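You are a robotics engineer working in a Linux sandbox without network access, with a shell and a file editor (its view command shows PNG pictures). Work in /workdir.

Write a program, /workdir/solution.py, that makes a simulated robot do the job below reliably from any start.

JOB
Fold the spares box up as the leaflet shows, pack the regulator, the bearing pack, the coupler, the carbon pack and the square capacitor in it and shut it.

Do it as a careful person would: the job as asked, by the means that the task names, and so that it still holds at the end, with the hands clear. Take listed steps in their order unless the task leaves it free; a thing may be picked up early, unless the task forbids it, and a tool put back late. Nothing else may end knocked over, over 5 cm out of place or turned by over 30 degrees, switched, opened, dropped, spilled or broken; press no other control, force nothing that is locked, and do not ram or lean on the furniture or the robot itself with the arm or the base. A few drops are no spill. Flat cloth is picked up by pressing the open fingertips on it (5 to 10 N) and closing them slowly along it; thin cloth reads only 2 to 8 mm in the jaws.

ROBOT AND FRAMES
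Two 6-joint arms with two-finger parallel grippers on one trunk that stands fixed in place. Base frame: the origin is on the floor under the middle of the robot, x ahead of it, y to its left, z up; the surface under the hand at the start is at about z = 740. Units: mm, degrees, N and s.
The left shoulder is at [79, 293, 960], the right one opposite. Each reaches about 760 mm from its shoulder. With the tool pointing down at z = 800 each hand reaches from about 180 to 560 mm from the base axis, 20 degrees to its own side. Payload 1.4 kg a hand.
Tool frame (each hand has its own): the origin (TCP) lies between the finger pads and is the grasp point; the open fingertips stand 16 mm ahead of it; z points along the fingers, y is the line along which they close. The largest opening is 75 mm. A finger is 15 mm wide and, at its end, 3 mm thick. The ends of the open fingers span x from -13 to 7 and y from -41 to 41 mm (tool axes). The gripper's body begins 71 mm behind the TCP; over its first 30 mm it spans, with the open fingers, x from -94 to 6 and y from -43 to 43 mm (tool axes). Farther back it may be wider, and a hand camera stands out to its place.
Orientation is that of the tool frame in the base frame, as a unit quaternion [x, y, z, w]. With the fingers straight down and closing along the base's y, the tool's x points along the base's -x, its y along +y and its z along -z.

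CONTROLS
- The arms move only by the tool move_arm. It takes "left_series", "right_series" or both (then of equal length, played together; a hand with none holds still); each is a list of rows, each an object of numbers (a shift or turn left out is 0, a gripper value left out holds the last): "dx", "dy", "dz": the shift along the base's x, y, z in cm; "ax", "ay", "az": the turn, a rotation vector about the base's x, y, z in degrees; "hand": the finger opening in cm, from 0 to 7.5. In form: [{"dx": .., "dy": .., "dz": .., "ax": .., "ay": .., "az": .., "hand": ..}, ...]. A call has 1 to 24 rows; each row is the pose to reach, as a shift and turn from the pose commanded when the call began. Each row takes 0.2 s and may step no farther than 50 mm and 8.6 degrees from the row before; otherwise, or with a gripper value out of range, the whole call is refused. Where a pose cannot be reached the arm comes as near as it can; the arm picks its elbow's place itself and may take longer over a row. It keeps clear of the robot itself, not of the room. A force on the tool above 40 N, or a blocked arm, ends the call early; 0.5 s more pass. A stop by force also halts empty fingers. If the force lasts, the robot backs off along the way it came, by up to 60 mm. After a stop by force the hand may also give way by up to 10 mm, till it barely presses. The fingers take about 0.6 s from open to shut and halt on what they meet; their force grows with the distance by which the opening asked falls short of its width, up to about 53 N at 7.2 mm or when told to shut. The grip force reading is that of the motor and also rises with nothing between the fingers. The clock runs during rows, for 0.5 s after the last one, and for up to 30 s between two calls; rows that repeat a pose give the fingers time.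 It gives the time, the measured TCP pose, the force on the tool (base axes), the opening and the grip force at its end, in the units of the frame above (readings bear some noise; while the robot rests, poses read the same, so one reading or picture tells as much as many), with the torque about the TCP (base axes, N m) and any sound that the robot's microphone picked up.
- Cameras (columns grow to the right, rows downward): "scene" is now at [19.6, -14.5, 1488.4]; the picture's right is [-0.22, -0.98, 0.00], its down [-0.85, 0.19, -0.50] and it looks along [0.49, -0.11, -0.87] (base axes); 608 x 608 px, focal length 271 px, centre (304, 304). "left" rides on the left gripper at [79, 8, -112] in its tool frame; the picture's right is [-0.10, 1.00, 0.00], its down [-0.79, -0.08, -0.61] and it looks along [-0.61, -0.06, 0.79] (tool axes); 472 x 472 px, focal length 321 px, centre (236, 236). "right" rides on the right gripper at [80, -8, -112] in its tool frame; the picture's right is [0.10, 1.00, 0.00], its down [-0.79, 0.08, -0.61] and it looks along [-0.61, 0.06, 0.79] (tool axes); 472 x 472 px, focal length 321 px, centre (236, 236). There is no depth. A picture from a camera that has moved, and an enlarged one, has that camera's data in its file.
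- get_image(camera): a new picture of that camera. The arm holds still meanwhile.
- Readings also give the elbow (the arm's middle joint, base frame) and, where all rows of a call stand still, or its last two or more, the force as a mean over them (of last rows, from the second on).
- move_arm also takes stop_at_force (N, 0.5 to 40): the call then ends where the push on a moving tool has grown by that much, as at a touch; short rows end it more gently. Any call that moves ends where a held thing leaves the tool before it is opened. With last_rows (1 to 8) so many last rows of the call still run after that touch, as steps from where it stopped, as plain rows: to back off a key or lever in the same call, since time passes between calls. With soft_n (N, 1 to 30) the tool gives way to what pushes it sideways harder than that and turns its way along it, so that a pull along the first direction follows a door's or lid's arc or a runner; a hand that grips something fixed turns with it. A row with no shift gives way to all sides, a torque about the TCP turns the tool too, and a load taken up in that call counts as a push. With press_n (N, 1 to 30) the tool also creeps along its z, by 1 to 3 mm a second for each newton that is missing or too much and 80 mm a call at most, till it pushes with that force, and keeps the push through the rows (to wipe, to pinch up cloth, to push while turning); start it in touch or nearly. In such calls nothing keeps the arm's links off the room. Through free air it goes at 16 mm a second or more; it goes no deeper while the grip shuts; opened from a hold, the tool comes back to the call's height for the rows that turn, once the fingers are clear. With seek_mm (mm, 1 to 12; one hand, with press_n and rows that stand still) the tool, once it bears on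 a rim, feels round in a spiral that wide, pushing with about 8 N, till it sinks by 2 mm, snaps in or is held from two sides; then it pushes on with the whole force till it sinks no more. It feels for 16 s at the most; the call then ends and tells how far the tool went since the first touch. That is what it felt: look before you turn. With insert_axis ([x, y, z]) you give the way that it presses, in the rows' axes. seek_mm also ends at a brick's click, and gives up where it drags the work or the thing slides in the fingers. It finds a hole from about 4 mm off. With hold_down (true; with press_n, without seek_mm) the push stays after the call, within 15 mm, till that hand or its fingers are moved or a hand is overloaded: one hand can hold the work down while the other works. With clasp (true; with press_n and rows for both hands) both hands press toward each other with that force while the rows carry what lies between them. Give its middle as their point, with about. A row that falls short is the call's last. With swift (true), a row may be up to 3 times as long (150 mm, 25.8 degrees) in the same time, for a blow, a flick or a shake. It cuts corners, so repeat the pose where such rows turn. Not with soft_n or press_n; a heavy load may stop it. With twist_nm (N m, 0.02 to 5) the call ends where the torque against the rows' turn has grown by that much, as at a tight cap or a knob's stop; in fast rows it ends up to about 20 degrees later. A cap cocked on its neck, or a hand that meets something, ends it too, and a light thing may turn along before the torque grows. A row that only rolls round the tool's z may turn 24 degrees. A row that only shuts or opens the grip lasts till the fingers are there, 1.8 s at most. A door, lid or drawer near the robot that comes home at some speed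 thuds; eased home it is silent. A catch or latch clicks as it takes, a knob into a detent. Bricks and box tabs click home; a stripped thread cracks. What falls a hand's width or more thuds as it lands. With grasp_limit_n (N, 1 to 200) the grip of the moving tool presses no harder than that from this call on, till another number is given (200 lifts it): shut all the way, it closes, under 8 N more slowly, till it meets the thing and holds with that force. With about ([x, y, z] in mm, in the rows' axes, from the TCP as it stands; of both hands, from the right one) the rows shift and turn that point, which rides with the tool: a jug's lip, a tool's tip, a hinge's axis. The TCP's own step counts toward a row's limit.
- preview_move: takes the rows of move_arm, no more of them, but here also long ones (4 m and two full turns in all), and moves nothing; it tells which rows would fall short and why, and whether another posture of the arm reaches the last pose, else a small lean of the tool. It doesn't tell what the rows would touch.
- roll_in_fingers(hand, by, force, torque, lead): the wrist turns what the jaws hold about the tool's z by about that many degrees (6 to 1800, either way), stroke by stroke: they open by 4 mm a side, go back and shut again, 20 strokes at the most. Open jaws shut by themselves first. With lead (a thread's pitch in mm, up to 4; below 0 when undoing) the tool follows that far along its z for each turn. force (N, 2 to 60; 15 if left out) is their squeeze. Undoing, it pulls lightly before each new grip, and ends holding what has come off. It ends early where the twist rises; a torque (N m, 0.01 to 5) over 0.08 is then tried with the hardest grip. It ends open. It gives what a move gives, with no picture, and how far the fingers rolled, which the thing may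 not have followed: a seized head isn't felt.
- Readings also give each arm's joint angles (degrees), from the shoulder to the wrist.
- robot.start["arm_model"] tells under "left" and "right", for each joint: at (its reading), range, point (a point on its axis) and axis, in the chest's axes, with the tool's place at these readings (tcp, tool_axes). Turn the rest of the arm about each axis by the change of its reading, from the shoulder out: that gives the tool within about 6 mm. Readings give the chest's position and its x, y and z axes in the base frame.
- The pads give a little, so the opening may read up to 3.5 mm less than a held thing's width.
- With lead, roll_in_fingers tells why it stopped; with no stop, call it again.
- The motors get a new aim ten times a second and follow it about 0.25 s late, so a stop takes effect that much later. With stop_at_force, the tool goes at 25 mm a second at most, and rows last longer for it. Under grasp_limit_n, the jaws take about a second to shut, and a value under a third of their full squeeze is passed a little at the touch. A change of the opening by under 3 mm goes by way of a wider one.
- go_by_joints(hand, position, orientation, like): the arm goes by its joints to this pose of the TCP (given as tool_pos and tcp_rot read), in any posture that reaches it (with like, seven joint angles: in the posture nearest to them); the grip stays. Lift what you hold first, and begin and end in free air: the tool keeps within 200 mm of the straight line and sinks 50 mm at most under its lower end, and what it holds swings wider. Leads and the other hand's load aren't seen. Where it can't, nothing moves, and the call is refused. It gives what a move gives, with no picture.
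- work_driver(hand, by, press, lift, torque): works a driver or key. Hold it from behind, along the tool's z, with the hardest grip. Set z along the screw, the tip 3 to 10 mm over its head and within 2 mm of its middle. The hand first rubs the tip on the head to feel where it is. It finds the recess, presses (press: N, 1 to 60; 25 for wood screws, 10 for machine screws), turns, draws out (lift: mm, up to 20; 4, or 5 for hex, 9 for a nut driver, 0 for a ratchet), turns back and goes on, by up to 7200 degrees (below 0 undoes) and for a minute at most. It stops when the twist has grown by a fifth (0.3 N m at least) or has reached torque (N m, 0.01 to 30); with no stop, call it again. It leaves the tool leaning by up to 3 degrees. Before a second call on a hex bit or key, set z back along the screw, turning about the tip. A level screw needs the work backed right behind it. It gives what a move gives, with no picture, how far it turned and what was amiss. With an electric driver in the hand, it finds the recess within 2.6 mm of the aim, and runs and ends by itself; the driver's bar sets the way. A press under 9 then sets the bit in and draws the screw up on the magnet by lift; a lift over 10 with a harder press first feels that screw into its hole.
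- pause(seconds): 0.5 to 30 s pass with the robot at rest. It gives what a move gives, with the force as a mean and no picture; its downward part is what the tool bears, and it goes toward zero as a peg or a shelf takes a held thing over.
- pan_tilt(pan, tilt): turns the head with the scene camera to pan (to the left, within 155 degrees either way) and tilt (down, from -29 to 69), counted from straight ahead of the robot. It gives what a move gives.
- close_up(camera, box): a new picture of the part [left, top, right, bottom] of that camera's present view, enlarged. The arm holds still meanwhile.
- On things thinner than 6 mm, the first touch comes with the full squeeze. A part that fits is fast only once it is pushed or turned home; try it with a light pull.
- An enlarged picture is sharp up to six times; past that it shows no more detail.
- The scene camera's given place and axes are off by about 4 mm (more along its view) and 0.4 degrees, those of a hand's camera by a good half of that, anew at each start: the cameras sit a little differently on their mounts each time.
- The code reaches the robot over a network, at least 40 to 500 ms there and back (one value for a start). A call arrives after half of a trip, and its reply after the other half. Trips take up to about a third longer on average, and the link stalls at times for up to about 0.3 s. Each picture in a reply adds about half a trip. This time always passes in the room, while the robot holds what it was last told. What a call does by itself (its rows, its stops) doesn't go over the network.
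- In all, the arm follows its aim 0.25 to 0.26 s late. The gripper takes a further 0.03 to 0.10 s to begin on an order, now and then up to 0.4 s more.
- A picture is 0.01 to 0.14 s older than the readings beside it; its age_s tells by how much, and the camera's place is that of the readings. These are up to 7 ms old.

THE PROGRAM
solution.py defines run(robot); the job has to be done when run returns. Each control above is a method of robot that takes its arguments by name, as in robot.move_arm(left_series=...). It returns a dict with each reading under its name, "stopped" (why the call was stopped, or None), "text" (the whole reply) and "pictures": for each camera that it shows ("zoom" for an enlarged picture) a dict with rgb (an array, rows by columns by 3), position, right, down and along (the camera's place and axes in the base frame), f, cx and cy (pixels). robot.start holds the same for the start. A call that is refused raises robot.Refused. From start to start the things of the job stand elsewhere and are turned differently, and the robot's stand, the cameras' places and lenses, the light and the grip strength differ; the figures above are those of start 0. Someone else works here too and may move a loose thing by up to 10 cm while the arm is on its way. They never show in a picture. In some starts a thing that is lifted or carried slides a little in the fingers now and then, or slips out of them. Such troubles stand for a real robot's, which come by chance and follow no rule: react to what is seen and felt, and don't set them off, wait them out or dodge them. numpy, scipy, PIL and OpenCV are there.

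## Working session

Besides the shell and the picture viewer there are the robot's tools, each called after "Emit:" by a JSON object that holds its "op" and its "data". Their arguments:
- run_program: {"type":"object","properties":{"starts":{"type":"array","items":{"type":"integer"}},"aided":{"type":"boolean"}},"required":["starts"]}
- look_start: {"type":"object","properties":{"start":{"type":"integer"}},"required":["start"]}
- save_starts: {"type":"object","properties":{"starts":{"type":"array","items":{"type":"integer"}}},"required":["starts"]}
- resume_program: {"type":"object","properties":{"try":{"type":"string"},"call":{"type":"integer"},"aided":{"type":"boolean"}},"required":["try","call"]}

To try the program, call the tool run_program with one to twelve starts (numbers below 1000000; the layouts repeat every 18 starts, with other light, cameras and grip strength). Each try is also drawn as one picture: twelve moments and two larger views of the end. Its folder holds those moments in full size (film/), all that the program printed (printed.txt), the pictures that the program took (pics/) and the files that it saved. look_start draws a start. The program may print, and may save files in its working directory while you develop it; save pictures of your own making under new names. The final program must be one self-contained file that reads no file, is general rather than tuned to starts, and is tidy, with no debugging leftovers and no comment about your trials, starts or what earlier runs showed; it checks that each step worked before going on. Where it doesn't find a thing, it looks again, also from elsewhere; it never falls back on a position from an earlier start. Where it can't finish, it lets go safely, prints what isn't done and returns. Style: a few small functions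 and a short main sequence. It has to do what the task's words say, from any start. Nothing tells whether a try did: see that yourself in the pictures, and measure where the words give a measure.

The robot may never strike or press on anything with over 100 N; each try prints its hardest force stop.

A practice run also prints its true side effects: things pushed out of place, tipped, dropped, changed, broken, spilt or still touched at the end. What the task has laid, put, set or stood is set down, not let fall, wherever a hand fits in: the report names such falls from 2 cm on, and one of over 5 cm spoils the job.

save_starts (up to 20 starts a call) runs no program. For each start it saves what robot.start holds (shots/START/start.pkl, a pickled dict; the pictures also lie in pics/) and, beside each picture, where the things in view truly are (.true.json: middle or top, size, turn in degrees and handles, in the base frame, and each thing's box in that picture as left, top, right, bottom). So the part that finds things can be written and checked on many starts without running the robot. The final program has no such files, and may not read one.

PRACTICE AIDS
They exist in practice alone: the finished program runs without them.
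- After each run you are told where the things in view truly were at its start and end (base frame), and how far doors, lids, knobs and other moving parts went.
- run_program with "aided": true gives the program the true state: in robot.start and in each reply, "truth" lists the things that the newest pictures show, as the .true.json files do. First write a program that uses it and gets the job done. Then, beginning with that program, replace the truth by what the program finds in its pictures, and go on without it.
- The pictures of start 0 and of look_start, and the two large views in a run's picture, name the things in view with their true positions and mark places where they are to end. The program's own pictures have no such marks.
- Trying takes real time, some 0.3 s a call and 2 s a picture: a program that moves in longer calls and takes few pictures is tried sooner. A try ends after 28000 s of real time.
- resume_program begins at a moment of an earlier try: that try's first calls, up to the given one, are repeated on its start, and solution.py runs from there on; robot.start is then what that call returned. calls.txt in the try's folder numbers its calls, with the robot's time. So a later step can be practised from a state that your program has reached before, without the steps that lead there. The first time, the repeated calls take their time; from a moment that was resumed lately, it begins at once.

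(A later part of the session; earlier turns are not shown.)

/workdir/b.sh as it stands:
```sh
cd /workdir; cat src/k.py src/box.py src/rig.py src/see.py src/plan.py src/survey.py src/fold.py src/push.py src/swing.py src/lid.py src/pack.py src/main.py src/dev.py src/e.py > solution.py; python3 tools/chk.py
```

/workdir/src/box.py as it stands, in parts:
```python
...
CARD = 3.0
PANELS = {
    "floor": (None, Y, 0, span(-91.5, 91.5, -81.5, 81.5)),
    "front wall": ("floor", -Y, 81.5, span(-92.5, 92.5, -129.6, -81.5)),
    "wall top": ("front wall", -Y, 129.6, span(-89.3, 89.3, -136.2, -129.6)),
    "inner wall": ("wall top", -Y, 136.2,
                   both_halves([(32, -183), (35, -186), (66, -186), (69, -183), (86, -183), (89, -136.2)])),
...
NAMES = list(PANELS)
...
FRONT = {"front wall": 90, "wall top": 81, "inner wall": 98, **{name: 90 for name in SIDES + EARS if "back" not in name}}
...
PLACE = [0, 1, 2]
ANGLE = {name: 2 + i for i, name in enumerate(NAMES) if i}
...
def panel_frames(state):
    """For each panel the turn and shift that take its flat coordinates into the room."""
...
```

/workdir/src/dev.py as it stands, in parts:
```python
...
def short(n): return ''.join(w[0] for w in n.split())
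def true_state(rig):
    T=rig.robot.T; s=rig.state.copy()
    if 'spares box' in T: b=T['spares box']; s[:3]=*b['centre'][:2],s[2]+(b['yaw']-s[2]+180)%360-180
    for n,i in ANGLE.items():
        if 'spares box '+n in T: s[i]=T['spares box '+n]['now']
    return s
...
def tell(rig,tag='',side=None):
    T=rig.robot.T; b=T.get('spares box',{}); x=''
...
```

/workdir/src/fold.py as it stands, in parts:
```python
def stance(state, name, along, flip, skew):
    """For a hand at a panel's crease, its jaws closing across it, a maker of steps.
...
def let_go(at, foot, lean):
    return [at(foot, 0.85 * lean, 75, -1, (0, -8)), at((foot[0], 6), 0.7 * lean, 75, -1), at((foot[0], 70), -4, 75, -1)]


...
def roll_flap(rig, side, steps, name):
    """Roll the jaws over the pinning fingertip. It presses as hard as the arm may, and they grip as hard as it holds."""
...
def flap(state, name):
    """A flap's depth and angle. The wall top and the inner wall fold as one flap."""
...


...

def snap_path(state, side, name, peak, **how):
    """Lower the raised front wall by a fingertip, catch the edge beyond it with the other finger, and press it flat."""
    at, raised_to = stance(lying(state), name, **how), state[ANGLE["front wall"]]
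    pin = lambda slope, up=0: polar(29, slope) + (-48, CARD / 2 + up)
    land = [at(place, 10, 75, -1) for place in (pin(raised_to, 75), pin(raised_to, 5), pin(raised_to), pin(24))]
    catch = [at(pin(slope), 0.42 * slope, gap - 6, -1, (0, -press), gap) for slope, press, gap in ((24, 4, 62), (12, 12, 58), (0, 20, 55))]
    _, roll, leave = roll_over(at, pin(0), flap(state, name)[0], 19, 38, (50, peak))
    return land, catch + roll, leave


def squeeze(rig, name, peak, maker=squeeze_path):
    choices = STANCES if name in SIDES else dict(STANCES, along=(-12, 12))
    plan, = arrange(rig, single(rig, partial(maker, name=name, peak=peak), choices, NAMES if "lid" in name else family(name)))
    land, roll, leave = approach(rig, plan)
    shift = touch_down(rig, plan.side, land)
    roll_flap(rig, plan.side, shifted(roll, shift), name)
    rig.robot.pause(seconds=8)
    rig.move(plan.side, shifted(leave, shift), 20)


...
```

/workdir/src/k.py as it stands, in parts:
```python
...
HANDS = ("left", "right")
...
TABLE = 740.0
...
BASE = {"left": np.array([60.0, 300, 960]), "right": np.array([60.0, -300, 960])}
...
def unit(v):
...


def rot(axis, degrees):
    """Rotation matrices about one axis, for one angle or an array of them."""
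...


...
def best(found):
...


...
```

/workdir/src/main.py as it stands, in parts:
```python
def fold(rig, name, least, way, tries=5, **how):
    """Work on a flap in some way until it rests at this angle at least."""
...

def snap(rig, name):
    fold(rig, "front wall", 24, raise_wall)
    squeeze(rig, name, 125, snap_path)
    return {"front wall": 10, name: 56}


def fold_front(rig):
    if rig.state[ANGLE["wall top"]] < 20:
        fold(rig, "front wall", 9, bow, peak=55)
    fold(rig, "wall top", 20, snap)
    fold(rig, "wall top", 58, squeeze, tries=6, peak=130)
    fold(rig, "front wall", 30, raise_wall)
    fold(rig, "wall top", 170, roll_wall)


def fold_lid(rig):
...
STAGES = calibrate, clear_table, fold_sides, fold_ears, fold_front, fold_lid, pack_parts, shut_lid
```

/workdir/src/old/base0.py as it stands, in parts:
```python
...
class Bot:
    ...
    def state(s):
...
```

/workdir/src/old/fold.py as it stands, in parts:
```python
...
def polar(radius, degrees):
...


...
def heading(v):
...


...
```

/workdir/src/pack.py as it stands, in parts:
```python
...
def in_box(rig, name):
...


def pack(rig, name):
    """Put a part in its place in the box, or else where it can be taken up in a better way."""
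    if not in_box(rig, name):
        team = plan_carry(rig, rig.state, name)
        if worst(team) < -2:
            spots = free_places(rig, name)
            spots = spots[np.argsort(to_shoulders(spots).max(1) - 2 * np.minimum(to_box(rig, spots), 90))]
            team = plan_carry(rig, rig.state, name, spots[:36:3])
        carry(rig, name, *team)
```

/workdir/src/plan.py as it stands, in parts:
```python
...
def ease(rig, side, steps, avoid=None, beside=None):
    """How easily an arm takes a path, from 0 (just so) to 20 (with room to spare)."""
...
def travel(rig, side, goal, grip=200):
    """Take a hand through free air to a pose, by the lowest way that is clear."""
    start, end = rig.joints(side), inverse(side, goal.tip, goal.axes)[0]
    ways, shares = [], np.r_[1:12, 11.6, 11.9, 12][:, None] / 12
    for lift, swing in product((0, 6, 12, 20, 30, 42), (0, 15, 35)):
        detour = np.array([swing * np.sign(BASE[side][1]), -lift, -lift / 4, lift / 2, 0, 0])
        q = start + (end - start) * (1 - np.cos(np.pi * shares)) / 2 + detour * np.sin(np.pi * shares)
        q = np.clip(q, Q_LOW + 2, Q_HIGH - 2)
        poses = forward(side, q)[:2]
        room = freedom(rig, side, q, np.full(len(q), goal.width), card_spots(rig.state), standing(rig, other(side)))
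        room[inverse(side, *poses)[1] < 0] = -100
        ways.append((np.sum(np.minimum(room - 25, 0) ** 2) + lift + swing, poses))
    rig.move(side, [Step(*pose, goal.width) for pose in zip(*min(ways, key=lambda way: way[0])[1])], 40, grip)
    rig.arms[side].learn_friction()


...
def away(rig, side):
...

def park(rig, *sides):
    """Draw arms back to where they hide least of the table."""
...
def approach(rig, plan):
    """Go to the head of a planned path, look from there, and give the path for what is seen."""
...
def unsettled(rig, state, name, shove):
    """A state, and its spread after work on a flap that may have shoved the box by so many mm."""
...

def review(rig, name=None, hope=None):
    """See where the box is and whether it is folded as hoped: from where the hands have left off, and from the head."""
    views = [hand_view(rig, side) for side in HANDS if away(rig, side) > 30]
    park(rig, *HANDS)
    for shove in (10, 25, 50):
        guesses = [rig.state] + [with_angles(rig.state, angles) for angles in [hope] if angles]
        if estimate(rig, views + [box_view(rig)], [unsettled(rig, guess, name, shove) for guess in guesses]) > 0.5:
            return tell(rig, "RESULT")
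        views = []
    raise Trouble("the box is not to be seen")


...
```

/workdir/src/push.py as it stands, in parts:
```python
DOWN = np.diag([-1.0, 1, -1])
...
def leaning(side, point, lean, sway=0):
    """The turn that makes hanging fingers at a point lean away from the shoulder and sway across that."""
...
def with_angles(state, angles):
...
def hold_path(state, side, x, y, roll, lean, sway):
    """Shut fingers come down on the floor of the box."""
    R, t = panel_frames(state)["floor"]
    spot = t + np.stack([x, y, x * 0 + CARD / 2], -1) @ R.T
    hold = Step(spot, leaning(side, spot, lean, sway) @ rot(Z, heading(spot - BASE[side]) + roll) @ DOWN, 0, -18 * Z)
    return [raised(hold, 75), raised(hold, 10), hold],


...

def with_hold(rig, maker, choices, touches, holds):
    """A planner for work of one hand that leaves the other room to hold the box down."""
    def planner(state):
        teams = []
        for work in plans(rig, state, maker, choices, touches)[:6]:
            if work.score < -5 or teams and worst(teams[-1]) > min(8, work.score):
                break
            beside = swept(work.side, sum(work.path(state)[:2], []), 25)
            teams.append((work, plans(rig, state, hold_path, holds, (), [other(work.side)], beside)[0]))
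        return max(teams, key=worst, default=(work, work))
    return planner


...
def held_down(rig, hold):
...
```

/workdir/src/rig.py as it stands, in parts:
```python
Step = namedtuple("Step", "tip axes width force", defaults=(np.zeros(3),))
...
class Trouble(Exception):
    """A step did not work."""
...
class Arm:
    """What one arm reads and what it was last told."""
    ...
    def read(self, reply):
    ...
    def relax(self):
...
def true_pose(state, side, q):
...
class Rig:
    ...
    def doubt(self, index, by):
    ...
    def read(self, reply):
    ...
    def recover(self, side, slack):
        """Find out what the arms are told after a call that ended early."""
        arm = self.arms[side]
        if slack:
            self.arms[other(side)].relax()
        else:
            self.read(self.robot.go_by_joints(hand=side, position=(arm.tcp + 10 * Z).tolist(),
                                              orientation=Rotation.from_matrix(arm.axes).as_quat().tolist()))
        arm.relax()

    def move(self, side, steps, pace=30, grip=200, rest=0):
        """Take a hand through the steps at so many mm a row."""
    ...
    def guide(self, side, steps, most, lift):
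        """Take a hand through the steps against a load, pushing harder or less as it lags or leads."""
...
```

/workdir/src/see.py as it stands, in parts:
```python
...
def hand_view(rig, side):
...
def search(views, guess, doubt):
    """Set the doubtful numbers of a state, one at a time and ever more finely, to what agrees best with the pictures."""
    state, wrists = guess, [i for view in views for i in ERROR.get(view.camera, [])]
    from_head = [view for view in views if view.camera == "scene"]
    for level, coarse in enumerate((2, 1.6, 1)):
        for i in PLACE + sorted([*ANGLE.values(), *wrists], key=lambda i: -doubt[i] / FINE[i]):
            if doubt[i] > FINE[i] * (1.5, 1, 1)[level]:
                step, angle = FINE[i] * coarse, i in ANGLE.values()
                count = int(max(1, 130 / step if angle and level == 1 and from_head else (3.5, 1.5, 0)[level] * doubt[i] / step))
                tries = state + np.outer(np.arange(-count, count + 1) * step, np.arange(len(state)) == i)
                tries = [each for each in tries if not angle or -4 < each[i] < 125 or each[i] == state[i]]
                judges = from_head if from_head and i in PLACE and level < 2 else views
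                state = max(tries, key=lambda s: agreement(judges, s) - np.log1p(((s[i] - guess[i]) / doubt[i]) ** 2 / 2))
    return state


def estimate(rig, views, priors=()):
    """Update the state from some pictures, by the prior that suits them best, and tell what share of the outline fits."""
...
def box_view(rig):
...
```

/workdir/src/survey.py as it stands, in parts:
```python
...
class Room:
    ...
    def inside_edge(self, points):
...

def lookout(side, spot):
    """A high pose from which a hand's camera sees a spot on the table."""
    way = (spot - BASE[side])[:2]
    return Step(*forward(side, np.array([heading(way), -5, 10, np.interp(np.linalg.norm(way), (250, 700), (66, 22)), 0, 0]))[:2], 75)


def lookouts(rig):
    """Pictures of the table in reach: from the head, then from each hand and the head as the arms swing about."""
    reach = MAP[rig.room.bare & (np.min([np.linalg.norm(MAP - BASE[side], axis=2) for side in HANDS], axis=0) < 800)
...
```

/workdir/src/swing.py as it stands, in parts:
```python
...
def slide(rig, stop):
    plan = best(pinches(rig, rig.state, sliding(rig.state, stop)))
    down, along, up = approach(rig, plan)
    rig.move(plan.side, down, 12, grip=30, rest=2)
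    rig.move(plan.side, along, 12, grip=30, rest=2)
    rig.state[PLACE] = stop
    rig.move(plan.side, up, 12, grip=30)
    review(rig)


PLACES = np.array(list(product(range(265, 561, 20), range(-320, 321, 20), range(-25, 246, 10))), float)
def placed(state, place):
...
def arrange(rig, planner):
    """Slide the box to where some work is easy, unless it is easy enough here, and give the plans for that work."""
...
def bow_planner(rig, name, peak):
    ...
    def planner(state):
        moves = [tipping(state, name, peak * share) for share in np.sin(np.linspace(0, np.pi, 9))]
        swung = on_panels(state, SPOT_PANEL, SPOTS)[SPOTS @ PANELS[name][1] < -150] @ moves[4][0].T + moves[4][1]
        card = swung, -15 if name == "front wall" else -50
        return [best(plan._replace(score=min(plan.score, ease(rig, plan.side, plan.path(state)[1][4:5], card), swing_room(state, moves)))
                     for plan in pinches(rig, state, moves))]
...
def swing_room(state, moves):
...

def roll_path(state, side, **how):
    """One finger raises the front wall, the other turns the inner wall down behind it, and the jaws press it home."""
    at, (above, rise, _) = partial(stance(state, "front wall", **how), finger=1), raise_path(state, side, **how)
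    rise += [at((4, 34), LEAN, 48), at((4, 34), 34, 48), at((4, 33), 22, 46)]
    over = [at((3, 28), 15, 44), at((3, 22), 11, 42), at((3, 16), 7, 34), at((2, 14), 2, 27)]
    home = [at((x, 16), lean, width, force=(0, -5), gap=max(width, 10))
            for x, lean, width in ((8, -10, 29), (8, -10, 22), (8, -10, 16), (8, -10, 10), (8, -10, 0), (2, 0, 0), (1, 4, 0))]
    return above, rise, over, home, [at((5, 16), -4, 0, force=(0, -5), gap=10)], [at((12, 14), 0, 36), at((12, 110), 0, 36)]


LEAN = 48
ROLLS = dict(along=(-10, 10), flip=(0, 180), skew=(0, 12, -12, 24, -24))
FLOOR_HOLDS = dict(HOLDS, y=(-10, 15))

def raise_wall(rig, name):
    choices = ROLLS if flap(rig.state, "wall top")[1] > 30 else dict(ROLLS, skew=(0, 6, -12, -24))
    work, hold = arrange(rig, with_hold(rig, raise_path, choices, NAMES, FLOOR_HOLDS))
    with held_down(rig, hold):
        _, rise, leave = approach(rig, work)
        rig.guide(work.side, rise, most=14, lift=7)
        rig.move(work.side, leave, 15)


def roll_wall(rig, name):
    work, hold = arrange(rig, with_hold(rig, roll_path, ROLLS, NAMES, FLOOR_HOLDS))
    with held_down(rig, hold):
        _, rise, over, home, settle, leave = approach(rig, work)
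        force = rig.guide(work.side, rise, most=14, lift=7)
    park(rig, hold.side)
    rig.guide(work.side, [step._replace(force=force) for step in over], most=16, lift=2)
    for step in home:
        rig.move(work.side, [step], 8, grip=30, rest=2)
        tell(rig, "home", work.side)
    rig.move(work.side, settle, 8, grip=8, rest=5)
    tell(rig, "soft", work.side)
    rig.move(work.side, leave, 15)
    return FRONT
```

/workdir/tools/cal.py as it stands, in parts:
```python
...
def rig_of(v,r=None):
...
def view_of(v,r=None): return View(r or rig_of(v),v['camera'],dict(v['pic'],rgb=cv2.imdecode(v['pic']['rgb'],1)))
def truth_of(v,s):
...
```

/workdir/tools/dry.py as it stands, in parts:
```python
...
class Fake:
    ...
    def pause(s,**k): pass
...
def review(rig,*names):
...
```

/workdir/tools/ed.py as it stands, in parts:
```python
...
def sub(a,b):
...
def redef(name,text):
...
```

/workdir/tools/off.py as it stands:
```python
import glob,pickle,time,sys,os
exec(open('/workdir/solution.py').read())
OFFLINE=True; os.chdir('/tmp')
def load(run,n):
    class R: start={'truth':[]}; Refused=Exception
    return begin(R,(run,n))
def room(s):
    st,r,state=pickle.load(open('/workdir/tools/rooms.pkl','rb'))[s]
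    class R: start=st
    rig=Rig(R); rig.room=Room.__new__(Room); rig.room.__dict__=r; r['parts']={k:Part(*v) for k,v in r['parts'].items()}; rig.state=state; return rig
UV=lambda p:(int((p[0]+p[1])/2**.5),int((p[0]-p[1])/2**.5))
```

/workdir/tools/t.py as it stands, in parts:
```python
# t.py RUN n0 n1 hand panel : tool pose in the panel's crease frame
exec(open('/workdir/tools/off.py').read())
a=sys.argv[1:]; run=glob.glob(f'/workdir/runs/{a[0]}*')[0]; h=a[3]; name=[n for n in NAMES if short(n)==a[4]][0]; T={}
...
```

View /workdir/view/a.png

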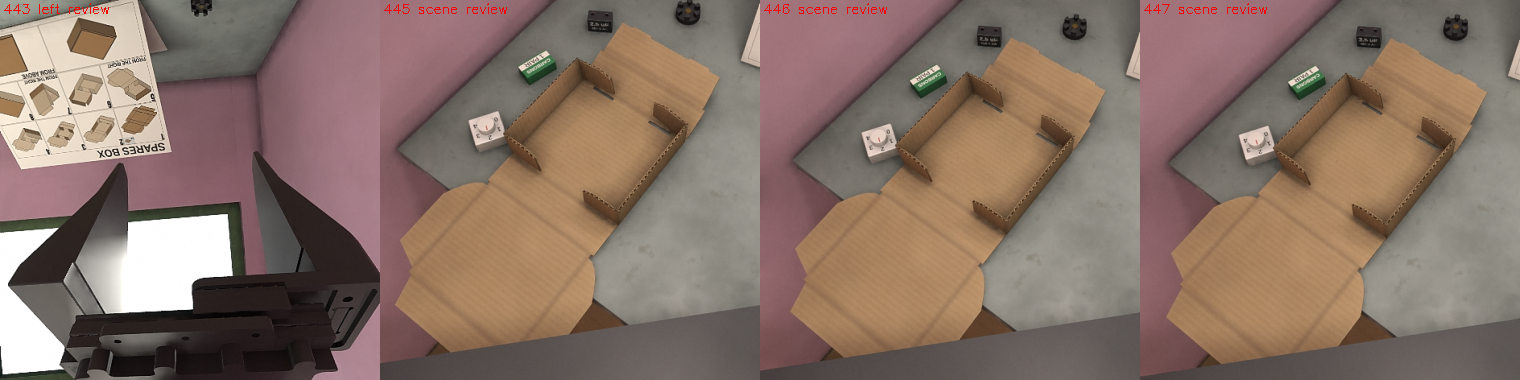

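```bash
cd /workdir && cat > tools/j.py <<'E'
# j.py RUN n0 n1 hand : joints and stop texts
import sys,json,glob,re
a=sys.argv[1:]
for l in open(glob.glob(f'/workdir/runs/{a[0]}/log.jsonl')[0]):
    d=json.loads(l); h=a[3]
    if int(a[1])<=d['n']<=int(a[2]) and h+'_tool_pos' in d:
        I=lambda v:[int(x) for x in v]
        print(d['n'],d['call'][:4],I(d[h+'_tool_pos']),I(d[h+'_joint angles']),'told',I(d['arms'][h]['told']),(d.get('stopped') or '')[:80],*re.findall(r'as the arm can.{0,110}',d['text']))
E
python3 tools/j.py 082_start2 413 444 left | awk '{k=$3 $4 $5; if(k!=p || /arm can|go_b/) print; p=k}'; python3 tools/j.py 082_start5 298 301 left; python3 tools/j.py 082_start5 300 301 right; python3 tools/w.py 082_start12 935 945 5 300
```

```text
413 move [405, 42, 776] [30, 41, 0, 96, 39, 89, 105] told [-30, 43, 5, 40, 0, -105] 
414 move [398, 18, 829] [33, 38, 0, 87, 51, 88, 107] told [-33, 36, -2, 53, 2, -107] 
415 move [396, 20, 829] [33, 38, 0, 87, 52, 88, 107] told [-33, 36, -2, 53, 2, -107]  as the arm can: row 5 (row 5: the arm would meet the other arm; short by 10.0 mm and 0.0 degrees)
416 go_b [396, 20, 830] [33, 38, 0, 87, 52, 88, 107] told [-33, 36, -2, 53, 2, -107] 
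417 move [396, 19, 830] [33, 38, 0, 87, 52, 88, 107] told [-33, 32, -15, 71, 2, -106]  as the arm can: row 1 (row 1: the arm would meet the other arm; short by 3.0 mm and 0.0 degrees)
418 go_b [394, 21, 829] [33, 38, 0, 87, 53, 88, 107] told [-33, 32, -15, 71, 2, -106] 
419 move [394, 22, 829] [33, 38, 0, 87, 53, 88, 107] told [-33, 38, -2, 53, 1, -107]  as the arm can: row 1 (row 1: the arm would meet the other arm; short by 7.0 mm and 2.0 degrees)
420 go_b [394, 21, 829] [33, 38, 0, 87, 53, 88, 107] told [-33, 38, -2, 53, 1, -107] 
423 move [279, 301, 1128] [-1, -43, 0, 111, 55, 88, 0] told [1, -44, 25, 52, 0, 0] 
424 move [280, 301, 1128] [-1, -43, 0, 111, 55, 88, 0] told [1, -44, 25, 52, 0, 0] 
427 move [280, 301, 1127] [-1, -43, 0, 111, 55, 88, 0] told [1, -44, 25, 52, 0, 0] 
429 move [280, 301, 1126] [-1, -43, 0, 111, 55, 88, 0] told [1, -44, 25, 52, 0, 0] 
435 move [281, 302, 1126] [-1, -43, 0, 112, 55, 88, 0] told [1, -44, 25, 52, 0, 0] 
437 move [281, 302, 1125] [-1, -43, 0, 112, 55, 88, 0] told [1, -44, 25, 52, 0, 0] 
442 move [370, 24, 1099] [41, -4, 0, 96, 33, 88, 1] told [-41, -5, 9, 29, 0, -1] 
444 move [278, 299, 1132] [-1, -44, 0, 111, 54, 88, 0] told [2, -46, 25, 54, 1, 0] 
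298 move [297, -56, 763] [45, 56, 0, 75, 48, 68, 25] told [-46, 54, -13, 48, 22, -24] 
299 move [308, -78, 828] [46, 55, 0, 62, 61, 69, 26] told [-47, 53, -28, 62, 20, -26] 
300 move [307, -77, 829] [46, 54, 0, 62, 61, 69, 26] told [-47, 53, -28, 62, 20, -26]  as the arm can: row 1 (row 1: the arm would meet the other arm; short by 14.0 mm and 3.0 degrees)
300 move [310, -201, 755] [32, 19, 0, 144, 4, 93, -68] told [31, 3, 47, 26, 2, -70]  as the arm can: row 1 (row 1: the arm would meet the other arm; short by 14.0 mm and 3.0 degrees)
```

View /workdir/view/a.png

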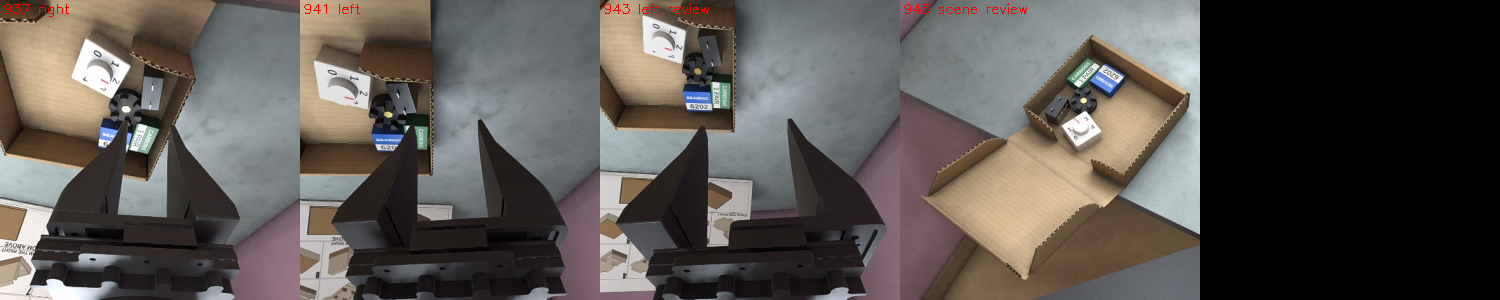

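```bash
cd /workdir && cat > tools/b.py <<'E'
# b.py RUN n0 n1 hand [names] : tip in true box frame, box pose, changed flaps and things
exec(open('/workdir/tools/off.py').read())
a=sys.argv[1:]; run=glob.glob(f'/workdir/runs/{a[0]}')[0]; h=a[3]; T={}; P={}; I=lambda v:np.round(v).astype(int).tolist()
for l in open(run+'/log.jsonl'):
    d=json.loads(l); F={t['name']:t for t in d.get('truth',[])}; T.update(F); ch=[]
    for n,t in F.items():
        v=np.array([t['now']]) if 'now' in t else np.array(t['centre']) if 'centre' in t and 'box' not in n else None
        if v is not None and (n not in P or np.abs(v-P[n]).max()>2.5):
            if n in P and np.abs(v-P[n]).max()<60: ch.append(f"{short(n.replace('spares box ',''))}{I(v)}")
            P[n]=v
    if int(a[1])<=d['n']<=int(a[2]) and h+'_tool_pos' in d:
        s=np.array(d['state']); b=T['spares box']; arm=Arm(h,d); tip,R=true_pose(s,h,arm.q); B=rot(Z,b['yaw'])
        print(d['n'],f"tip{I((tip-[*b['centre'][:2],TABLE])@B)} z{I(R[:,2]@B*10)} x{I(R[:,0]@B*10)} w{arm.opening:.0f} g{arm.grip:.0f} F{I(-arm.force@B)} box{I(b['centre']+[b['yaw'],b.get('tilt',0)])}".replace(', ',' '),*ch,d.get('heard') or '')
E
python3 tools/b.py 082_start12 930 938 right; python3 tools/b.py 082_start1 0 654 left | grep -E "[ry]pc" | cut -c1-200 | head -4
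```

```text
930 tip[-141 -33 11] z[0 2 -10] x[-2 -10 -2] w68 g0 F[1 2 -4] box[414 -91 741 41 0] 
931 tip[-132 -37 14] z[1 2 -10] x[-2 -10 -2] w20 g21 F[6 -1 -3] box[415 -91 741 41 0] sc[342, -211, 757] 
932 tip[-138 -50 101] z[1 2 -10] x[-2 -10 -2] w20 g21 F[-2 -1 5] box[415 -91 741 41 0] 
933 tip[6 21 118] z[0 -1 -10] x[-8 6 -1] w20 g21 F[13 -1 2] box[415 -91 741 41 0] 
934 tip[85 59 104] z[0 -2 -10] x[-1 10 -2] w20 g21 F[16 -1 3] box[415 -91 741 41 0] 
935 tip[81 44 45] z[1 -2 -10] x[-1 10 -2] w20 g21 F[-1 -1 -6] box[437 -72 807 41 47] c[446, -63, 812] cp[493, -64, 774] sc[470, 16, 789] 
936 tip[63 57 96] z[0 -2 -10] x[-2 10 -2] w32 g0 F[-2 1 4] box[425 -75 741 36 0] c[456, -45, 753] cp[502, -58, 753] sc[452, -3, 760] 
938 tip[-390 -193 368] z[1 -8 -6] x[-1 6 -8] w32 g0 F[-3 -1 -5] box[425 -75 741 36 0] 
```

```bash
cd /workdir && python3 tools/j.py 082_start12 931 938 right; grep -E "^93[3-6] " runs/082_start12/calls.txt; python3 - <<'E'
import json
for l in open('/workdir/runs/082_start12/log.jsonl'):
    d=json.loads(l)
    if d['n'] in(933,934,935): print(d['right_moment'],[round(v) for v in d['arms']['right']['goal']],d['right_elbow'],[round(v,1) for v in sum(d['arms']['right']['friction'],[])])
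E
```

```text
931 move [341, -212, 766] [19, 24, 0, 126, 31, 78, -99] told [19, 26, 35, 30, -11, -98] 
932 move [345, -226, 853] [16, 12, 0, 118, 52, 78, -101] told [16, 11, 27, 53, -10, -102] 
933 move [407, -73, 872] [31, 44, 0, 67, 68, 94, 30] told [32, 46, -24, 70, 5, 32] 
934 move [442, 7, 857] [37, 57, 0, 45, 77, 101, 83] told [37, 59, -45, 77, 12, 84] 
935 move [469, 12, 797] [36, 59, 0, 55, 58, 101, 81] told [35, 64, -31, 58, 12, 81] 
936 move [443, 6, 849] [37, 58, 0, 45, 76, 101, 83] told [37, 56, -45, 77, 12, 84] 
938 move [218, -449, 1114] [-40, -42, 0, 113, 56, 95, 5] told [-41, -43, 24, 54, 3, 3] 
933 2199.9 s move_arm
934 2203.1 s move_arm
935 2206.1 s move_arm
936 2209.5 s move_arm
[0.16, -0.02, 0.11] [38, 57, -44, 76, 12, 84] [233.9, -191.1, 1147.9] [-1.1, -0.4, -1.7, -0.9, -1.0, -1.2, 0.2, 1.4, 0.6, 1.1, -0.1, 0.6]
[0.13, -0.07, 0.04] [38, 57, -44, 76, 12, 84] [252.9, -151.0, 1100.0] [-1.1, -0.4, -1.7, -0.9, -1.0, -1.2, 0.2, 1.4, 0.6, 1.1, -0.1, 0.6]
[-0.16, 0.24, 0.04] [37, 62, -32, 60, 12, 83] [260.0, -152.9, 1094.1] [-1.1, -0.4, -1.5, -0.9, -1.0, -1.2, 0.2, 1.3, 0.6, 0.9, 0.1, 0.7]
```

```bash
cd /workdir && python3 - <<'E'
import json
p=None
for l in open('/workdir/runs/082_start12/log.jsonl'):
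    d=json.loads(l); b=[t for t in d.get('truth',[]) if t['name']=='spares box']
    if d['n']>815 and b:
        k=([round(v) for v in d['state'][:3]],[int(v) for v in b[0]['centre']+[b[0]['yaw'],b[0].get('tilt',0)]])
        if k!=p: print(d['n'],*k,end='; ')
        p=k
E
echo; python3 tools/b.py 082_start12 833 837 right;python3 tools/b.py 082_start12 855 859 right; python3 tools/b.py 082_start12 882 885 right
```

```text
816 [534, -166, 100] [534, -169, 741, 100, 0]; 819 [534, -166, 100] [448, -69, 744, 48, 1]; 820 [534, -166, 100] [444, -65, 742, 45, 0]; 821 [445, -60, 45] [444, -65, 741, 45, 0]; 825 [443, -62, 46] [444, -65, 741, 45, 0]; 859 [443, -62, 46] [443, -65, 741, 45, 0]; 871 [443, -62, 46] [442, -65, 741, 45, 0]; 919 [443, -62, 46] [414, -91, 741, 41, 0]; 931 [443, -62, 46] [415, -91, 741, 41, 0]; 935 [443, -62, 46] [437, -72, 807, 41, 47]; 936 [443, -62, 46] [425, -75, 741, 36, 0]; 
833 tip[-215 -51 82] z[6 3 -7] x[-7 -3 -7] w44 g22 F[-3 4 3] box[444 -65 741 45 0] 
834 tip[-181 -25 8] z[6 4 -7] x[-6 -4 -7] w44 g21 F[2 2 -7] box[444 -65 741 45 0] 
835 tip[-208 -59 88] z[6 3 -7] x[-6 -4 -7] w56 g0 F[-2 0 4] box[444 -65 741 45 0] r[342, -226, 756] 
837 tip[-440 -122 369] z[0 -8 -6] x[0 6 -8] w56 g0 F[-1 2 3] box[444 -65 741 45 0] 
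855 tip[-180 -37 7] z[2 1 -10] x[-8 -6 -2] w44 g21 F[3 0 0] box[444 -65 741 45 0] 
856 tip[-191 -50 93] z[2 1 -10] x[-8 -5 -2] w44 g21 F[-1 -2 5] box[444 -65 741 45 0] 
857 tip[-53 46 97] z[2 0 -10] x[-10 0 -2] w44 g22 F[10 0 0] box[444 -65 741 45 0] 
858 tip[-46 45 10] z[2 0 -10] x[-10 0 -2] w44 g21 F[-2 2 -7] box[444 -65 741 45 0] 
859 tip[-54 33 95] z[2 0 -10] x[-10 0 -2] w56 g0 F[0 -2 5] box[443 -65 741 45 0] lbe[84] 
882 tip[-216 -48 82] z[8 2 -6] x[-4 -5 -8] w41 g21 F[-4 5 4] box[442 -65 741 45 0] 
883 tip[-179 -26 14] z[8 2 -6] x[-4 -4 -8] w41 g22 F[7 1 -15] box[442 -65 741 45 0] 
884 tip[-211 -55 88] z[8 2 -6] x[-4 -5 -8] w53 g0 F[-3 -1 6] box[442 -65 741 45 0] c[348, -228, 750] 
```

```bash
cd /workdir && python3 tools/b.py 082_start12 907 923 left;  python3 tools/j.py 082_start12 916 920 left
```

```text
907 tip[46 -20 97] z[0 -4 -9] x[0 9 -4] w27 g20 F[3 -19 2] box[442 -65 741 45 0] 
908 tip[47 -35 11] z[0 -4 -9] x[0 9 -4] w27 g21 F[-1 -3 -7] box[442 -65 741 45 0] 
909 tip[48 -19 86] z[0 -4 -9] x[0 9 -4] w39 g0 F[-2 16 1] box[442 -65 741 45 0] 
911 tip[150 366 366] z[6 -6 -6] x[-4 4 -8] w39 g0 F[0 2 -5] box[442 -65 741 45 0] 
912 tip[185 -55 92] z[2 -6 -7] x[-3 7 -7] w68 g0 F[4 -15 -2] box[442 -65 741 45 0] 
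914 tip[183 -49 82] z[2 -6 -7] x[-3 7 -7] w68 g0 F[-5 12 1] box[442 -65 741 45 0] 
916 tip[191 -75 11] z[2 -6 -7] x[-3 7 -7] w68 g0 F[5 -17 -4] box[442 -65 741 45 0] 
917 tip[195 -80 16] z[2 -6 -7] x[-3 7 -7] w20 g21 F[4 -9 -1] box[442 -65 741 45 0] sc[624, 19, 757] 
918 tip[184 -47 79] z[2 -6 -7] x[-3 7 -7] w20 g20 F[-5 15 3] box[442 -65 741 45 0] 
919 tip[-138 -19 77] z[-1 -6 -8] x[1 7 -7] w20 g22 F[3 15 2] box[414 -91 741 41 0] r[352, -91, 759] bp[400, -143, 752] c[417, -88, 753] cp[474, -80, 753] bw[26] 
920 tip[-145 -54 15] z[-1 -7 -7] x[1 7 -7] w20 g22 F[-2 -12 -7] box[414 -91 741 41 0] 
921 tip[-135 -25 85] z[-1 -7 -7] x[1 7 -7] w32 g0 F[2 12 3] box[414 -91 741 41 0] 
923 tip[160 377 367] z[6 -5 -6] x[-4 4 -8] w32 g0 F[0 3 -5] box[414 -91 741 41 0] 
916 move [625, 17, 760] [26, 69, 0, 53, 16, 89, 2] told [-26, 71, -39, 14, 0, -3] 
917 move [630, 17, 765] [26, 69, 0, 51, 16, 89, 2] told [-25, 71, -39, 17, 1, -2] 
918 move [600, 33, 828] [26, 55, 0, 64, 19, 89, 2] told [-25, 53, -24, 20, 1, -2] 
919 move [321, -188, 831] [61, 43, 0, 85, 10, 88, 2] told [-61, 41, -4, 8, 2, -1] 
920 move [338, -220, 769] [61, 57, 0, 76, 3, 89, 2] told [-61, 60, -14, 3, 0, -1] 
```

```bash
cd /workdir && cat tools/off.py; cat tools/dry.py | cut -c1-220; cat > /tmp/e.py <<'E'
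exec(open('/workdir/tools/ed.py').read())
redef('lookout','''
def lookout(side, spot):
    """A high pose from which a hand's camera sees a spot on the table."""
    way = (spot - BASE[side]) * (1, 1, 0)
    short = np.linalg.norm(way) - np.clip(np.linalg.norm(way) - 130, 290, 470)
    axes = leaning(side, spot, np.degrees(np.arctan2(short + 80, 330)) - 20) @ rot(Z, heading(way)) @ DOWN
    return Step(spot - short * unit(way) + 200 * Z, axes, 75)
''')
s=open('/workdir/src/fold.py').read(); i=s.index('def snap_path'); j=s.index('def squeeze(rig'); open('/workdir/src/fold.py','w').write(s[:i]+s[j:])
sub("def squeeze(rig, name, peak, maker=squeeze_path):","def squeeze(rig, name, peak):")
sub("partial(maker, name=name, peak=peak)","partial(squeeze_path, name=name, peak=peak)")
s=open('/workdir/src/main.py').read(); i=s.index('def snap('); j=s.index('def fold_front'); open('/workdir/src/main.py','w').write(s[:i]+s[j:])
sub('''def roll_path(state, side, **how):''','''def snap_path(state, side, **how):
    """One finger goes under the straight front panels, the other pins the front wall, and they turn up what lies beyond."""
    at, clear = stance(state, "front wall", **how), polar(104, state[ANGLE["front wall"]])[0] + 12

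    def bent(slope, lean, gap, press):
        return at(polar(31, slope + 3), lean, gap - 4, -1, polar(press, 0.7 * slope - 90), gap)
    return ([at((clear + 10, 80), LEAN, 75, 1)],
            [at((clear, 7), LEAN, 75, 1), at((70, 7), LEAN, 75, 1), at((50, 9), 46, 60, 1), at((37, 11), 38, 45, 1)],
            [bent(40, 38, 17, 0), bent(34, 32, 20, 4), bent(28, 25, 23, 7), bent(21, 19, 26, 9)],
            [bent(12, 12, 28, 11), bent(0, 0, 30, 15), bent(0, -13, 28, 17), bent(0, -24, 26, 17), bent(0, -34, 22, 17)],
            let_go(at, (31, CARD / 2), -34))


def roll_path(state, side, **how):''')
sub('''def raise_wall(rig, name):
    choices = ROLLS if flap(rig.state, "wall top")[1] > 30 else dict(ROLLS, skew=(0, 6, -12, -24))
    work, hold = arrange(rig, with_hold(rig, raise_path, choices, NAMES, FLOOR_HOLDS))''','''def snap(rig, name):
    work, hold = arrange(rig, with_hold(rig, snap_path, dict(ROLLS, skew=(0, 6, -7, -14, -22)), NAMES, FLOOR_HOLDS))
    with held_down(rig, hold):
        _, under, bend, over, leave = approach(rig, work)
        rig.guide(work.side, under, most=8, lift=5)
        roll_flap(rig, work.side, bend, name)
    park(rig, hold.side)
    roll_flap(rig, work.side, over, name)
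    rig.robot.pause(seconds=8)
    rig.move(work.side, leave, 20)
    return {"front wall": 10, name: 60}


def raise_wall(rig, name):
    work, hold = arrange(rig, with_hold(rig, raise_path, ROLLS, NAMES, FLOOR_HOLDS))''')
sub("with_hold(rig, roll_path, ROLLS, NAMES, FLOOR_HOLDS)","with_hold(rig, roll_path, ROLLS, NAMES, FLOOR_HOLDS, stages=2)")
sub('''def with_hold(rig, maker, choices, touches, holds):
    """A planner for work of one hand that leaves the other room to hold the box down."""''','''def with_hold(rig, maker, choices, touches, holds, stages=3):
    """A planner for work of one hand whose first stages leave the other room to hold the box down."""''')
sub("sum(work.path(state)[:2], [])","sum(work.path(state)[:stages], [])")
sub('''        else:
            self.read(self.robot.go_by_joints(hand=side, position=(arm.tcp + 10 * Z).tolist(),
                                              orientation=Rotation.from_matrix(arm.axes).as_quat().tolist()))
        arm.relax()''','''        for shift in () if slack else (10 * Z, 20 * unit(BASE[side] * Y), 20 * X, -10 * Z, 30 * Z):
            with suppress(self.robot.Refused):
                self.read(self.robot.go_by_joints(hand=side, position=(arm.tcp + shift).tolist(),
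                                                  orientation=Rotation.from_matrix(arm.axes).as_quat().tolist()))
                break
        arm.relax()''')
sub('''        return [best(plan._replace(score=min(plan.score, ease(rig, plan.side, plan.path(state)[1][4:5], card), swing_room(state, moves)))''','''        R, t = panel_frames(state)["floor"]
        room = min(swing_room(state, moves), rig.room.inside_edge(t + R @ PANELS[name][1] * 170))
        return [best(plan._replace(score=min(plan.score, ease(rig, plan.side, plan.path(state)[1][4:5], card), room))''')
sub("ways.append((np.sum(np.minimum(room - 25, 0) ** 2) + lift + swing, poses))","ways.append((np.sum(np.minimum(room - 25, 0) ** 2 + np.maximum(60 - room, 0) / 3) + lift + swing, poses))")
sub('''    if not in_box(rig, name):
        team = plan_carry''','''    review(rig)
    if not in_box(rig, name):
        team = plan_carry''')
E
python3 /tmp/e.py; sh b.sh
```

```text
import glob,pickle,time,sys,os
exec(open('/workdir/solution.py').read())
OFFLINE=True; os.chdir('/tmp')
def load(run,n):
    class R: start={'truth':[]}; Refused=Exception
    return begin(R,(run,n))
def room(s):
    st,r,state=pickle.load(open('/workdir/tools/rooms.pkl','rb'))[s]
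    class R: start=st
    rig=Rig(R); rig.room=Room.__new__(Room); rig.room.__dict__=r; r['parts']={k:Part(*v) for k,v in r['parts'].items()}; rig.state=state; return rig
UV=lambda p:(int((p[0]+p[1])/2**.5),int((p[0]-p[1])/2**.5))
# kinematic dry run: dry.py layout...
exec(open('/workdir/tools/off.py').read())
import traceback
class Fake:
    n=0; fresh={}
    def pause(s,**k): pass
def send(s,side,aims,grip):
    a=s.arms[side]; q=np.array([q for q,w in aims]); s.rows+=len(aims)+3
    a.q=a.expected=a.told=a.goal; a.opening=max(a.width,30 if grip==25 and len(s.room.parts)<5 else 0); a.grip=10
Rig.send=send
def mv(s,side,steps,*a,**k):
    q,sl,w,_=postures(side,steps); f=freedom(s,side,q,w,None,standing(s,other(side))).min()
    if f<-6 or sl.min()<0: print(f'!!{sys._getframe(1).f_code.co_name} {side[0]} free{f:.0f} slack{sl.min():.0f}',end=' ')
    _move(s,side,steps,*a,**k)
Rig.move=mv
look=tell=note=mark=after_carry=locate=lambda *a,**k:99
sight_part=lambda rig,side,name,part:part
def stage(rig,way,name):
    way=getattr(way,'func',way)
    if way.__name__!='clear_away': rig.way=way.__name__
    rig.tag=f'{way.__name__[:5]}:{short(name)}'
def show(*ps):
  if worst(ps)<3 or 'tilt' in getattr(ps[0].path,'keywords',()): rig.slid=0; print(rig.tag,''.join(f"{p.side[0]}{p.score:.0f}" for p in ps if p.side)+(f"@{ps[0].path.keywords['lean']}{[int(ps[0].path.keywords.get(k,0)) f
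def withdraw(rig): rig.failed=1
def travel_lid(rig): rig.state=with_angles(rig.state,{'back wall':90,'lid':58})
def review(rig,*names):
    park(rig,*HANDS)
    if not names: rig.slid=1; print(f'>{rig.state[2]:.0f}',end=''); return
    if rig.failed: raise SystemError('stuck')
    n=names[0]; rig.way='snap' if n=='wall top' and rig.way=='raise_wall' else rig.way; a=rig.state[ANGLE[n]]
    rig.state=with_angles(rig.state,dict(peel={n:13},push_ear={n:88},bow={n:20},raise_wall={n:40},roll_wall={'front wall':90,'wall top':85,'inner wall':95},grab={n:43},shut={n:92},snap={n:69,'front wall':15},squeeze= {n:
for s in map(int,sys.argv[1:]):
    rig=room(s); rig.robot=Fake(); rig.rows=rig.failed=rig.slid=0; rig.way=''; t=time.time(); print('##',s,end=' '); park(rig,*HANDS)
    try:
        for f in STAGES: rig.tag=rig.way=f.__name__; f(rig)
    except Exception as e: print('END',repr(e),[(f.name,f.lineno) for f in traceback.extract_tb(e.__traceback__)][-2:])
    print(f'cpu {time.time()-t:.0f} sim {rig.rows/5:.0f}',flush=True)
```

```bash
cd /workdir && cat tools/replay.py | cut -c1-260; grep -n "^def " tools/cal.py; cat > /tmp/e.py <<'E'
exec(open('/workdir/tools/ed.py').read())
sub('''    from_head = [view for view in views if view.camera == "scene"]
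''','''    from_head = [view for view in views if view.camera == "scene"]
    if from_head:
        state = max((placed(guess, guess[PLACE] + doubt[PLACE] * (x, y, 0)) for x, y in product(range(-3, 4), repeat=2)),
                    key=partial(agreement, from_head))
''')
redef('review','''
def review(rig, name=None, hope=None):
    """See where the box is and whether it is folded as hoped: from where the hands have left off, and from the head."""
    views = [hand_view(rig, side) for side in HANDS if away(rig, side) > 30]
    park(rig, *HANDS)
    guesses = [rig.state] + [with_angles(rig.state, angles) for angles in [hope] if angles]
    near, far = ([unsettled(rig, guess, name, shove) for guess in guesses for shove in shoves] for shoves in ([10], [20, 45]))
    if estimate(rig, views + [box_view(rig)], near) < 0.6 and estimate(rig, [box_view(rig)], far) < 0.4:
        raise Trouble("the box is not to be seen")
    tell(rig, "RESULT")
''')
E
python3 /tmp/e.py; sh b.sh
sed -i 's/rig.state=state; return rig/rig.state[:17]=state[:17]; return rig/' tools/off.py
python3 - <<'E'
s=open('/workdir/tools/dry.py').read()
s=s.replace("look=tell=","estimate=hand_view=box_view=look_over=tell=").replace("def review(rig,*names):","def review(rig,name=None,hope=None):\n    names=[name] if name else []").replace("for f in STAGES:","for f in STAGES[1:]:").replace("rig.way='snap' if n=='wall top' and rig.way=='raise_wall' else rig.way;","rig.way={'raise_side':'peel' if rig.state[ANGLE[n]]<5 else 'squeeze'}.get(rig.way,rig.way);")
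open('/workdir/tools/dry.py','w').write(s)
E
grep -o "squeeze= {n:.*" tools/dry.py; export OMP_NUM_THREADS=1; (python3 tools/dry.py 0 1 > /tmp/a.txt 2>&1 & python3 tools/dry.py 7 5 > /tmp/b.txt 2>&1; wait); cat /tmp/a.txt /tmp/b.txt | cut -c1-700
```

```text
exec(open('/workdir/tools/cal.py').read())
for run in sys.argv[1:]:
    VS=[v for v in views(run) if v['camera']!='scene' or v['pic']['f']>300]; first=next(i for i,v in enumerate(VS) if v['camera']!='scene' and len(v['parts'])==5); VS=VS[first-1:]
    r=rig_of(VS[0]); out=[]; cases=[]; held=[]; K=[]; P=[]; prev=''; t0=time.process_time(); err=[]
    for h in HANDS: r.arms[h].camera_shift=camera_shift([view_of(v,rig_of(v,r)) for v in [v for v in VS if v['camera']==h and v['arms'][h][1]>74.5][:3]])
    for v in VS:
        rig_of(v,r); t=time.time(); c=v['camera']; hope=None
        if v['way']=='shut' and v['n']>1004: break
        if v['way'] in('pack','clear_away') and not v['tag']: continue
        if c!='scene': r.doubt(ERROR[c],[0.13,0.13,0.13,0.22,0.22,0.22])
        if v['tag']:
            if not held: slid=np.abs(v['state'][:3]-last[:3]).max()>6; stop=v['state'][:3].copy()
            held.append(v)
            if c!='scene': continue
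            if slid: r.state[:3]=stop
            else: hope={'push_ear':{v['name']:87,PANELS[v['name']][0]:78},'roll_wall':FRONT,'raise_wall':{'front wall':10,'wall top':56}}.get(v['way'])
            unsettle(r,None if slid else v['name']); vs=held; held=[]
        else: vs=[v]
        before=r.state.copy(),r.spread.copy(); k=estimate(r,*[view_of(u,rig_of(u,r)) for u in vs],hope=hope); last=v['state']; T=truth_of(v,r.state); d=r.state-T
        cases.append((vs,before,r.state.copy(),T,{h:r.arms[h].camera_shift for h in HANDS})); K.append(k); P.append(d[:3]); dp=d[:3]-np.median(P[-9:],0)
        bad=' '.join(f"{short(n)}{T[i]:.0f}>{r.state[i]:.0f}" for n,i in ANGLE.items() if abs(d[i])>6); key=re.sub(r'[-\d>]','',bad)
        if v['tag'] and not slid: err.append(d[ANGLE[v['name']]])
        if key!=prev or np.abs(dp).max()>3 or k<.5: out.append(f"{v['n']}{v['way'][:2] if v['tag'] else ''} {bad}{dp.round().astype(int) if np.abs(dp).max()>3 else ''} k{k:.1f}")
        prev=key
    print(run,'cpu %.0f'%(time.process_time()-t0),*[r.arms[h].camera_shift for h in HANDS],'k',np.quantile(K,[0,.1,.5])*100,'off',np.median(P,0),'err',np.quantile(err,[0,.1,.5,.9,1]),' | '.join(out)); pickle.dump([([{k:x for k,x in u.items() if k!='room'} for 
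4:def logs(run): return {d['n']:d for d in map(json.loads,open(f'/workdir/runs/{run}/log.jsonl'))}
5:def views(run):
22:def rig_of(v,r=None):
29:def view_of(v,r=None): return View(r or rig_of(v),v['camera'],dict(v['pic'],rgb=cv2.imdecode(v['pic']['rgb'],1)))
30:def truth_of(v,s):
36:def overlay(V,*states):
squeeze= {n:70} if n=='lid flap' else {n:50 if a<30 else 88})[rig.way])
## 0 clear:sc l20l20@12 >125>125>125>65>45>25>15>35>5>-5>-25>-5END Trouble('the right lid wing does not stay folded') [('fold_lid', 1828), ('fold', 1758)]
cpu 90 sim 1105
## 1 >215>235>225>225>205>205>155>165END Trouble('the right lid wing does not stay folded') [('fold_lid', 1828), ('fold', 1758)]
cpu 39 sim 998
## 7 clear:cp r20r15@30 clear:sc r20r9@30 clear:c r20r16@36 clear:bp l12l19@30[32, 0, 10] >135>125>125clear:c r16r20@36 clear:cp r18r9@43 clear:r r17r20@36 >85>55>75>135>145>145>145>125>85>55>-15END Trouble('the right lid wing does not stay folded') [('fold_lid', 1828), ('fold', 1758)]
cpu 125 sim 1330
## 5 clear:bp r20r10@30 clear:r l20l20@12 clear:cp l20l20@30 >145>105>45>25>5>5>15>35>-25>-15END Trouble('the right lid wing does not stay folded') [('fold_lid', 1828), ('fold', 1758)]
cpu 158 sim 1131
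```

```bash
cd /workdir && sed -i 's/{n:50 if a<30 else 88}/{n:50 if a<30 else 92 if "wing" in n else 84}/' tools/dry.py && cat > tools/replay.py <<'E'
# replay.py RUN[:n0:n1] ... : redo each recorded review from its recorded prior
exec(open('/workdir/tools/cal.py').read())
park=tell=lambda *a:0
for arg in sys.argv[1:]:
    run,n0,n1=(arg+':0:9999').split(':')[:3]; VS=list(views(run)); held=[]; out=[]; K=[]; err=[]; last=-9; t0=time.process_time()
    for v in VS:
        if not v['tag'] or not int(n0)<=v['n']<=int(n1): continue
        if v['camera']=='scene' and v['n']==last+1: last=v['n']; continue
        held.append(v)
        if v['camera']!='scene': continue
        last=v['n']; r=rig_of(held[0]); V={}
        for u in held:
            rig_of(u,r)
            for h in HANDS: r.arms[h].camera_shift=u['shift'][h]
            V[u['camera']]=view_of(u,r)
        r.state,r.spread=v['state'].copy(),v['spread'].copy(); T=truth_of(v,r.state); name=v['name']
        if name not in ANGLE or abs(T-r.state)[ANGLE[name]]<4: name=None
        hope=name and {'push_ear':{name:87,PANELS[name][0]:78},'roll_wall':FRONT,'snap':{'front wall':10,'wall top':60},'shut':{'lid':89,'lid flap':90}}.get(v['way'])
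        away=lambda r,s:99*(s in V); hand_view=lambda r,s:V[s]; box_view=lambda r:V['scene']; ks=[]; judge=lambda r,k:ks.append(k)
        try: review(r,name,hope)
        except Trouble: pass
        held=[]; d=r.state-T; K.append(ks[-1]); err.append(d[:3]); dp=d[:3]-np.median(err,0)*(len(err)>2)
        bad=' '.join(f"{short(n)}{T[i]:.0f}>{r.state[i]:.0f}" for n,i in ANGLE.items() if abs(d[i])>(5 if n==name else 25 if 'ear' in n else 9))
        if bad or np.abs(dp).max()>4 or ks[0]<.6: out.append(f"{v['n']}{v['way'][:2]} {bad}{dp.round().astype(int) if np.abs(dp).max()>4 else ''} k{np.round(ks,1)}")
    print(run,'cpu %.0f'%(time.process_time()-t0),'k',np.quantile(K,[0,.1,.5])*100,' | '.join(out))
E
export OMP_NUM_THREADS=1; (python3 tools/replay.py 082_start2 082_start1:0:400 082_start0:0:360 > /tmp/a.txt 2>&1 & python3 tools/replay.py 082_start12 082_start5 > /tmp/b.txt 2>&1; wait); cat /tmp/a.txt /tmp/b.txt | cut -c1-1200
```

```text
082_start2 cpu 45 k [79.3 82.3 88.7] 104ra [-6 -1  0] k[1.] | 122ra [-6 -2  0] k[1.]
082_start1 cpu 38 k [88.5 90.7 95.7] 71ra [ 1 -5  0] k[1.] | 93ra [ 0 -5  0] k[1.] | 337sn wt5>40 iw37>0 k[0.9] | 350ra fw9>2 wt5>46 iw37>0 k[0.9] | 378ra fw14>6 wt7>51 iw37>0 k[0.6 0.9]
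082_start0 cpu 28 k [81.5 86.4 95.5] 
082_start12 cpu 70 k [66.5 76.5 94. ] 366pu rbe89>95 k[0.9] | 502ra fw12>54 wt66>-0 k[0.7] | 680gr lf39>53 k[0.8]
082_start5 cpu 14 k [94.5 95.  97.5] 
```

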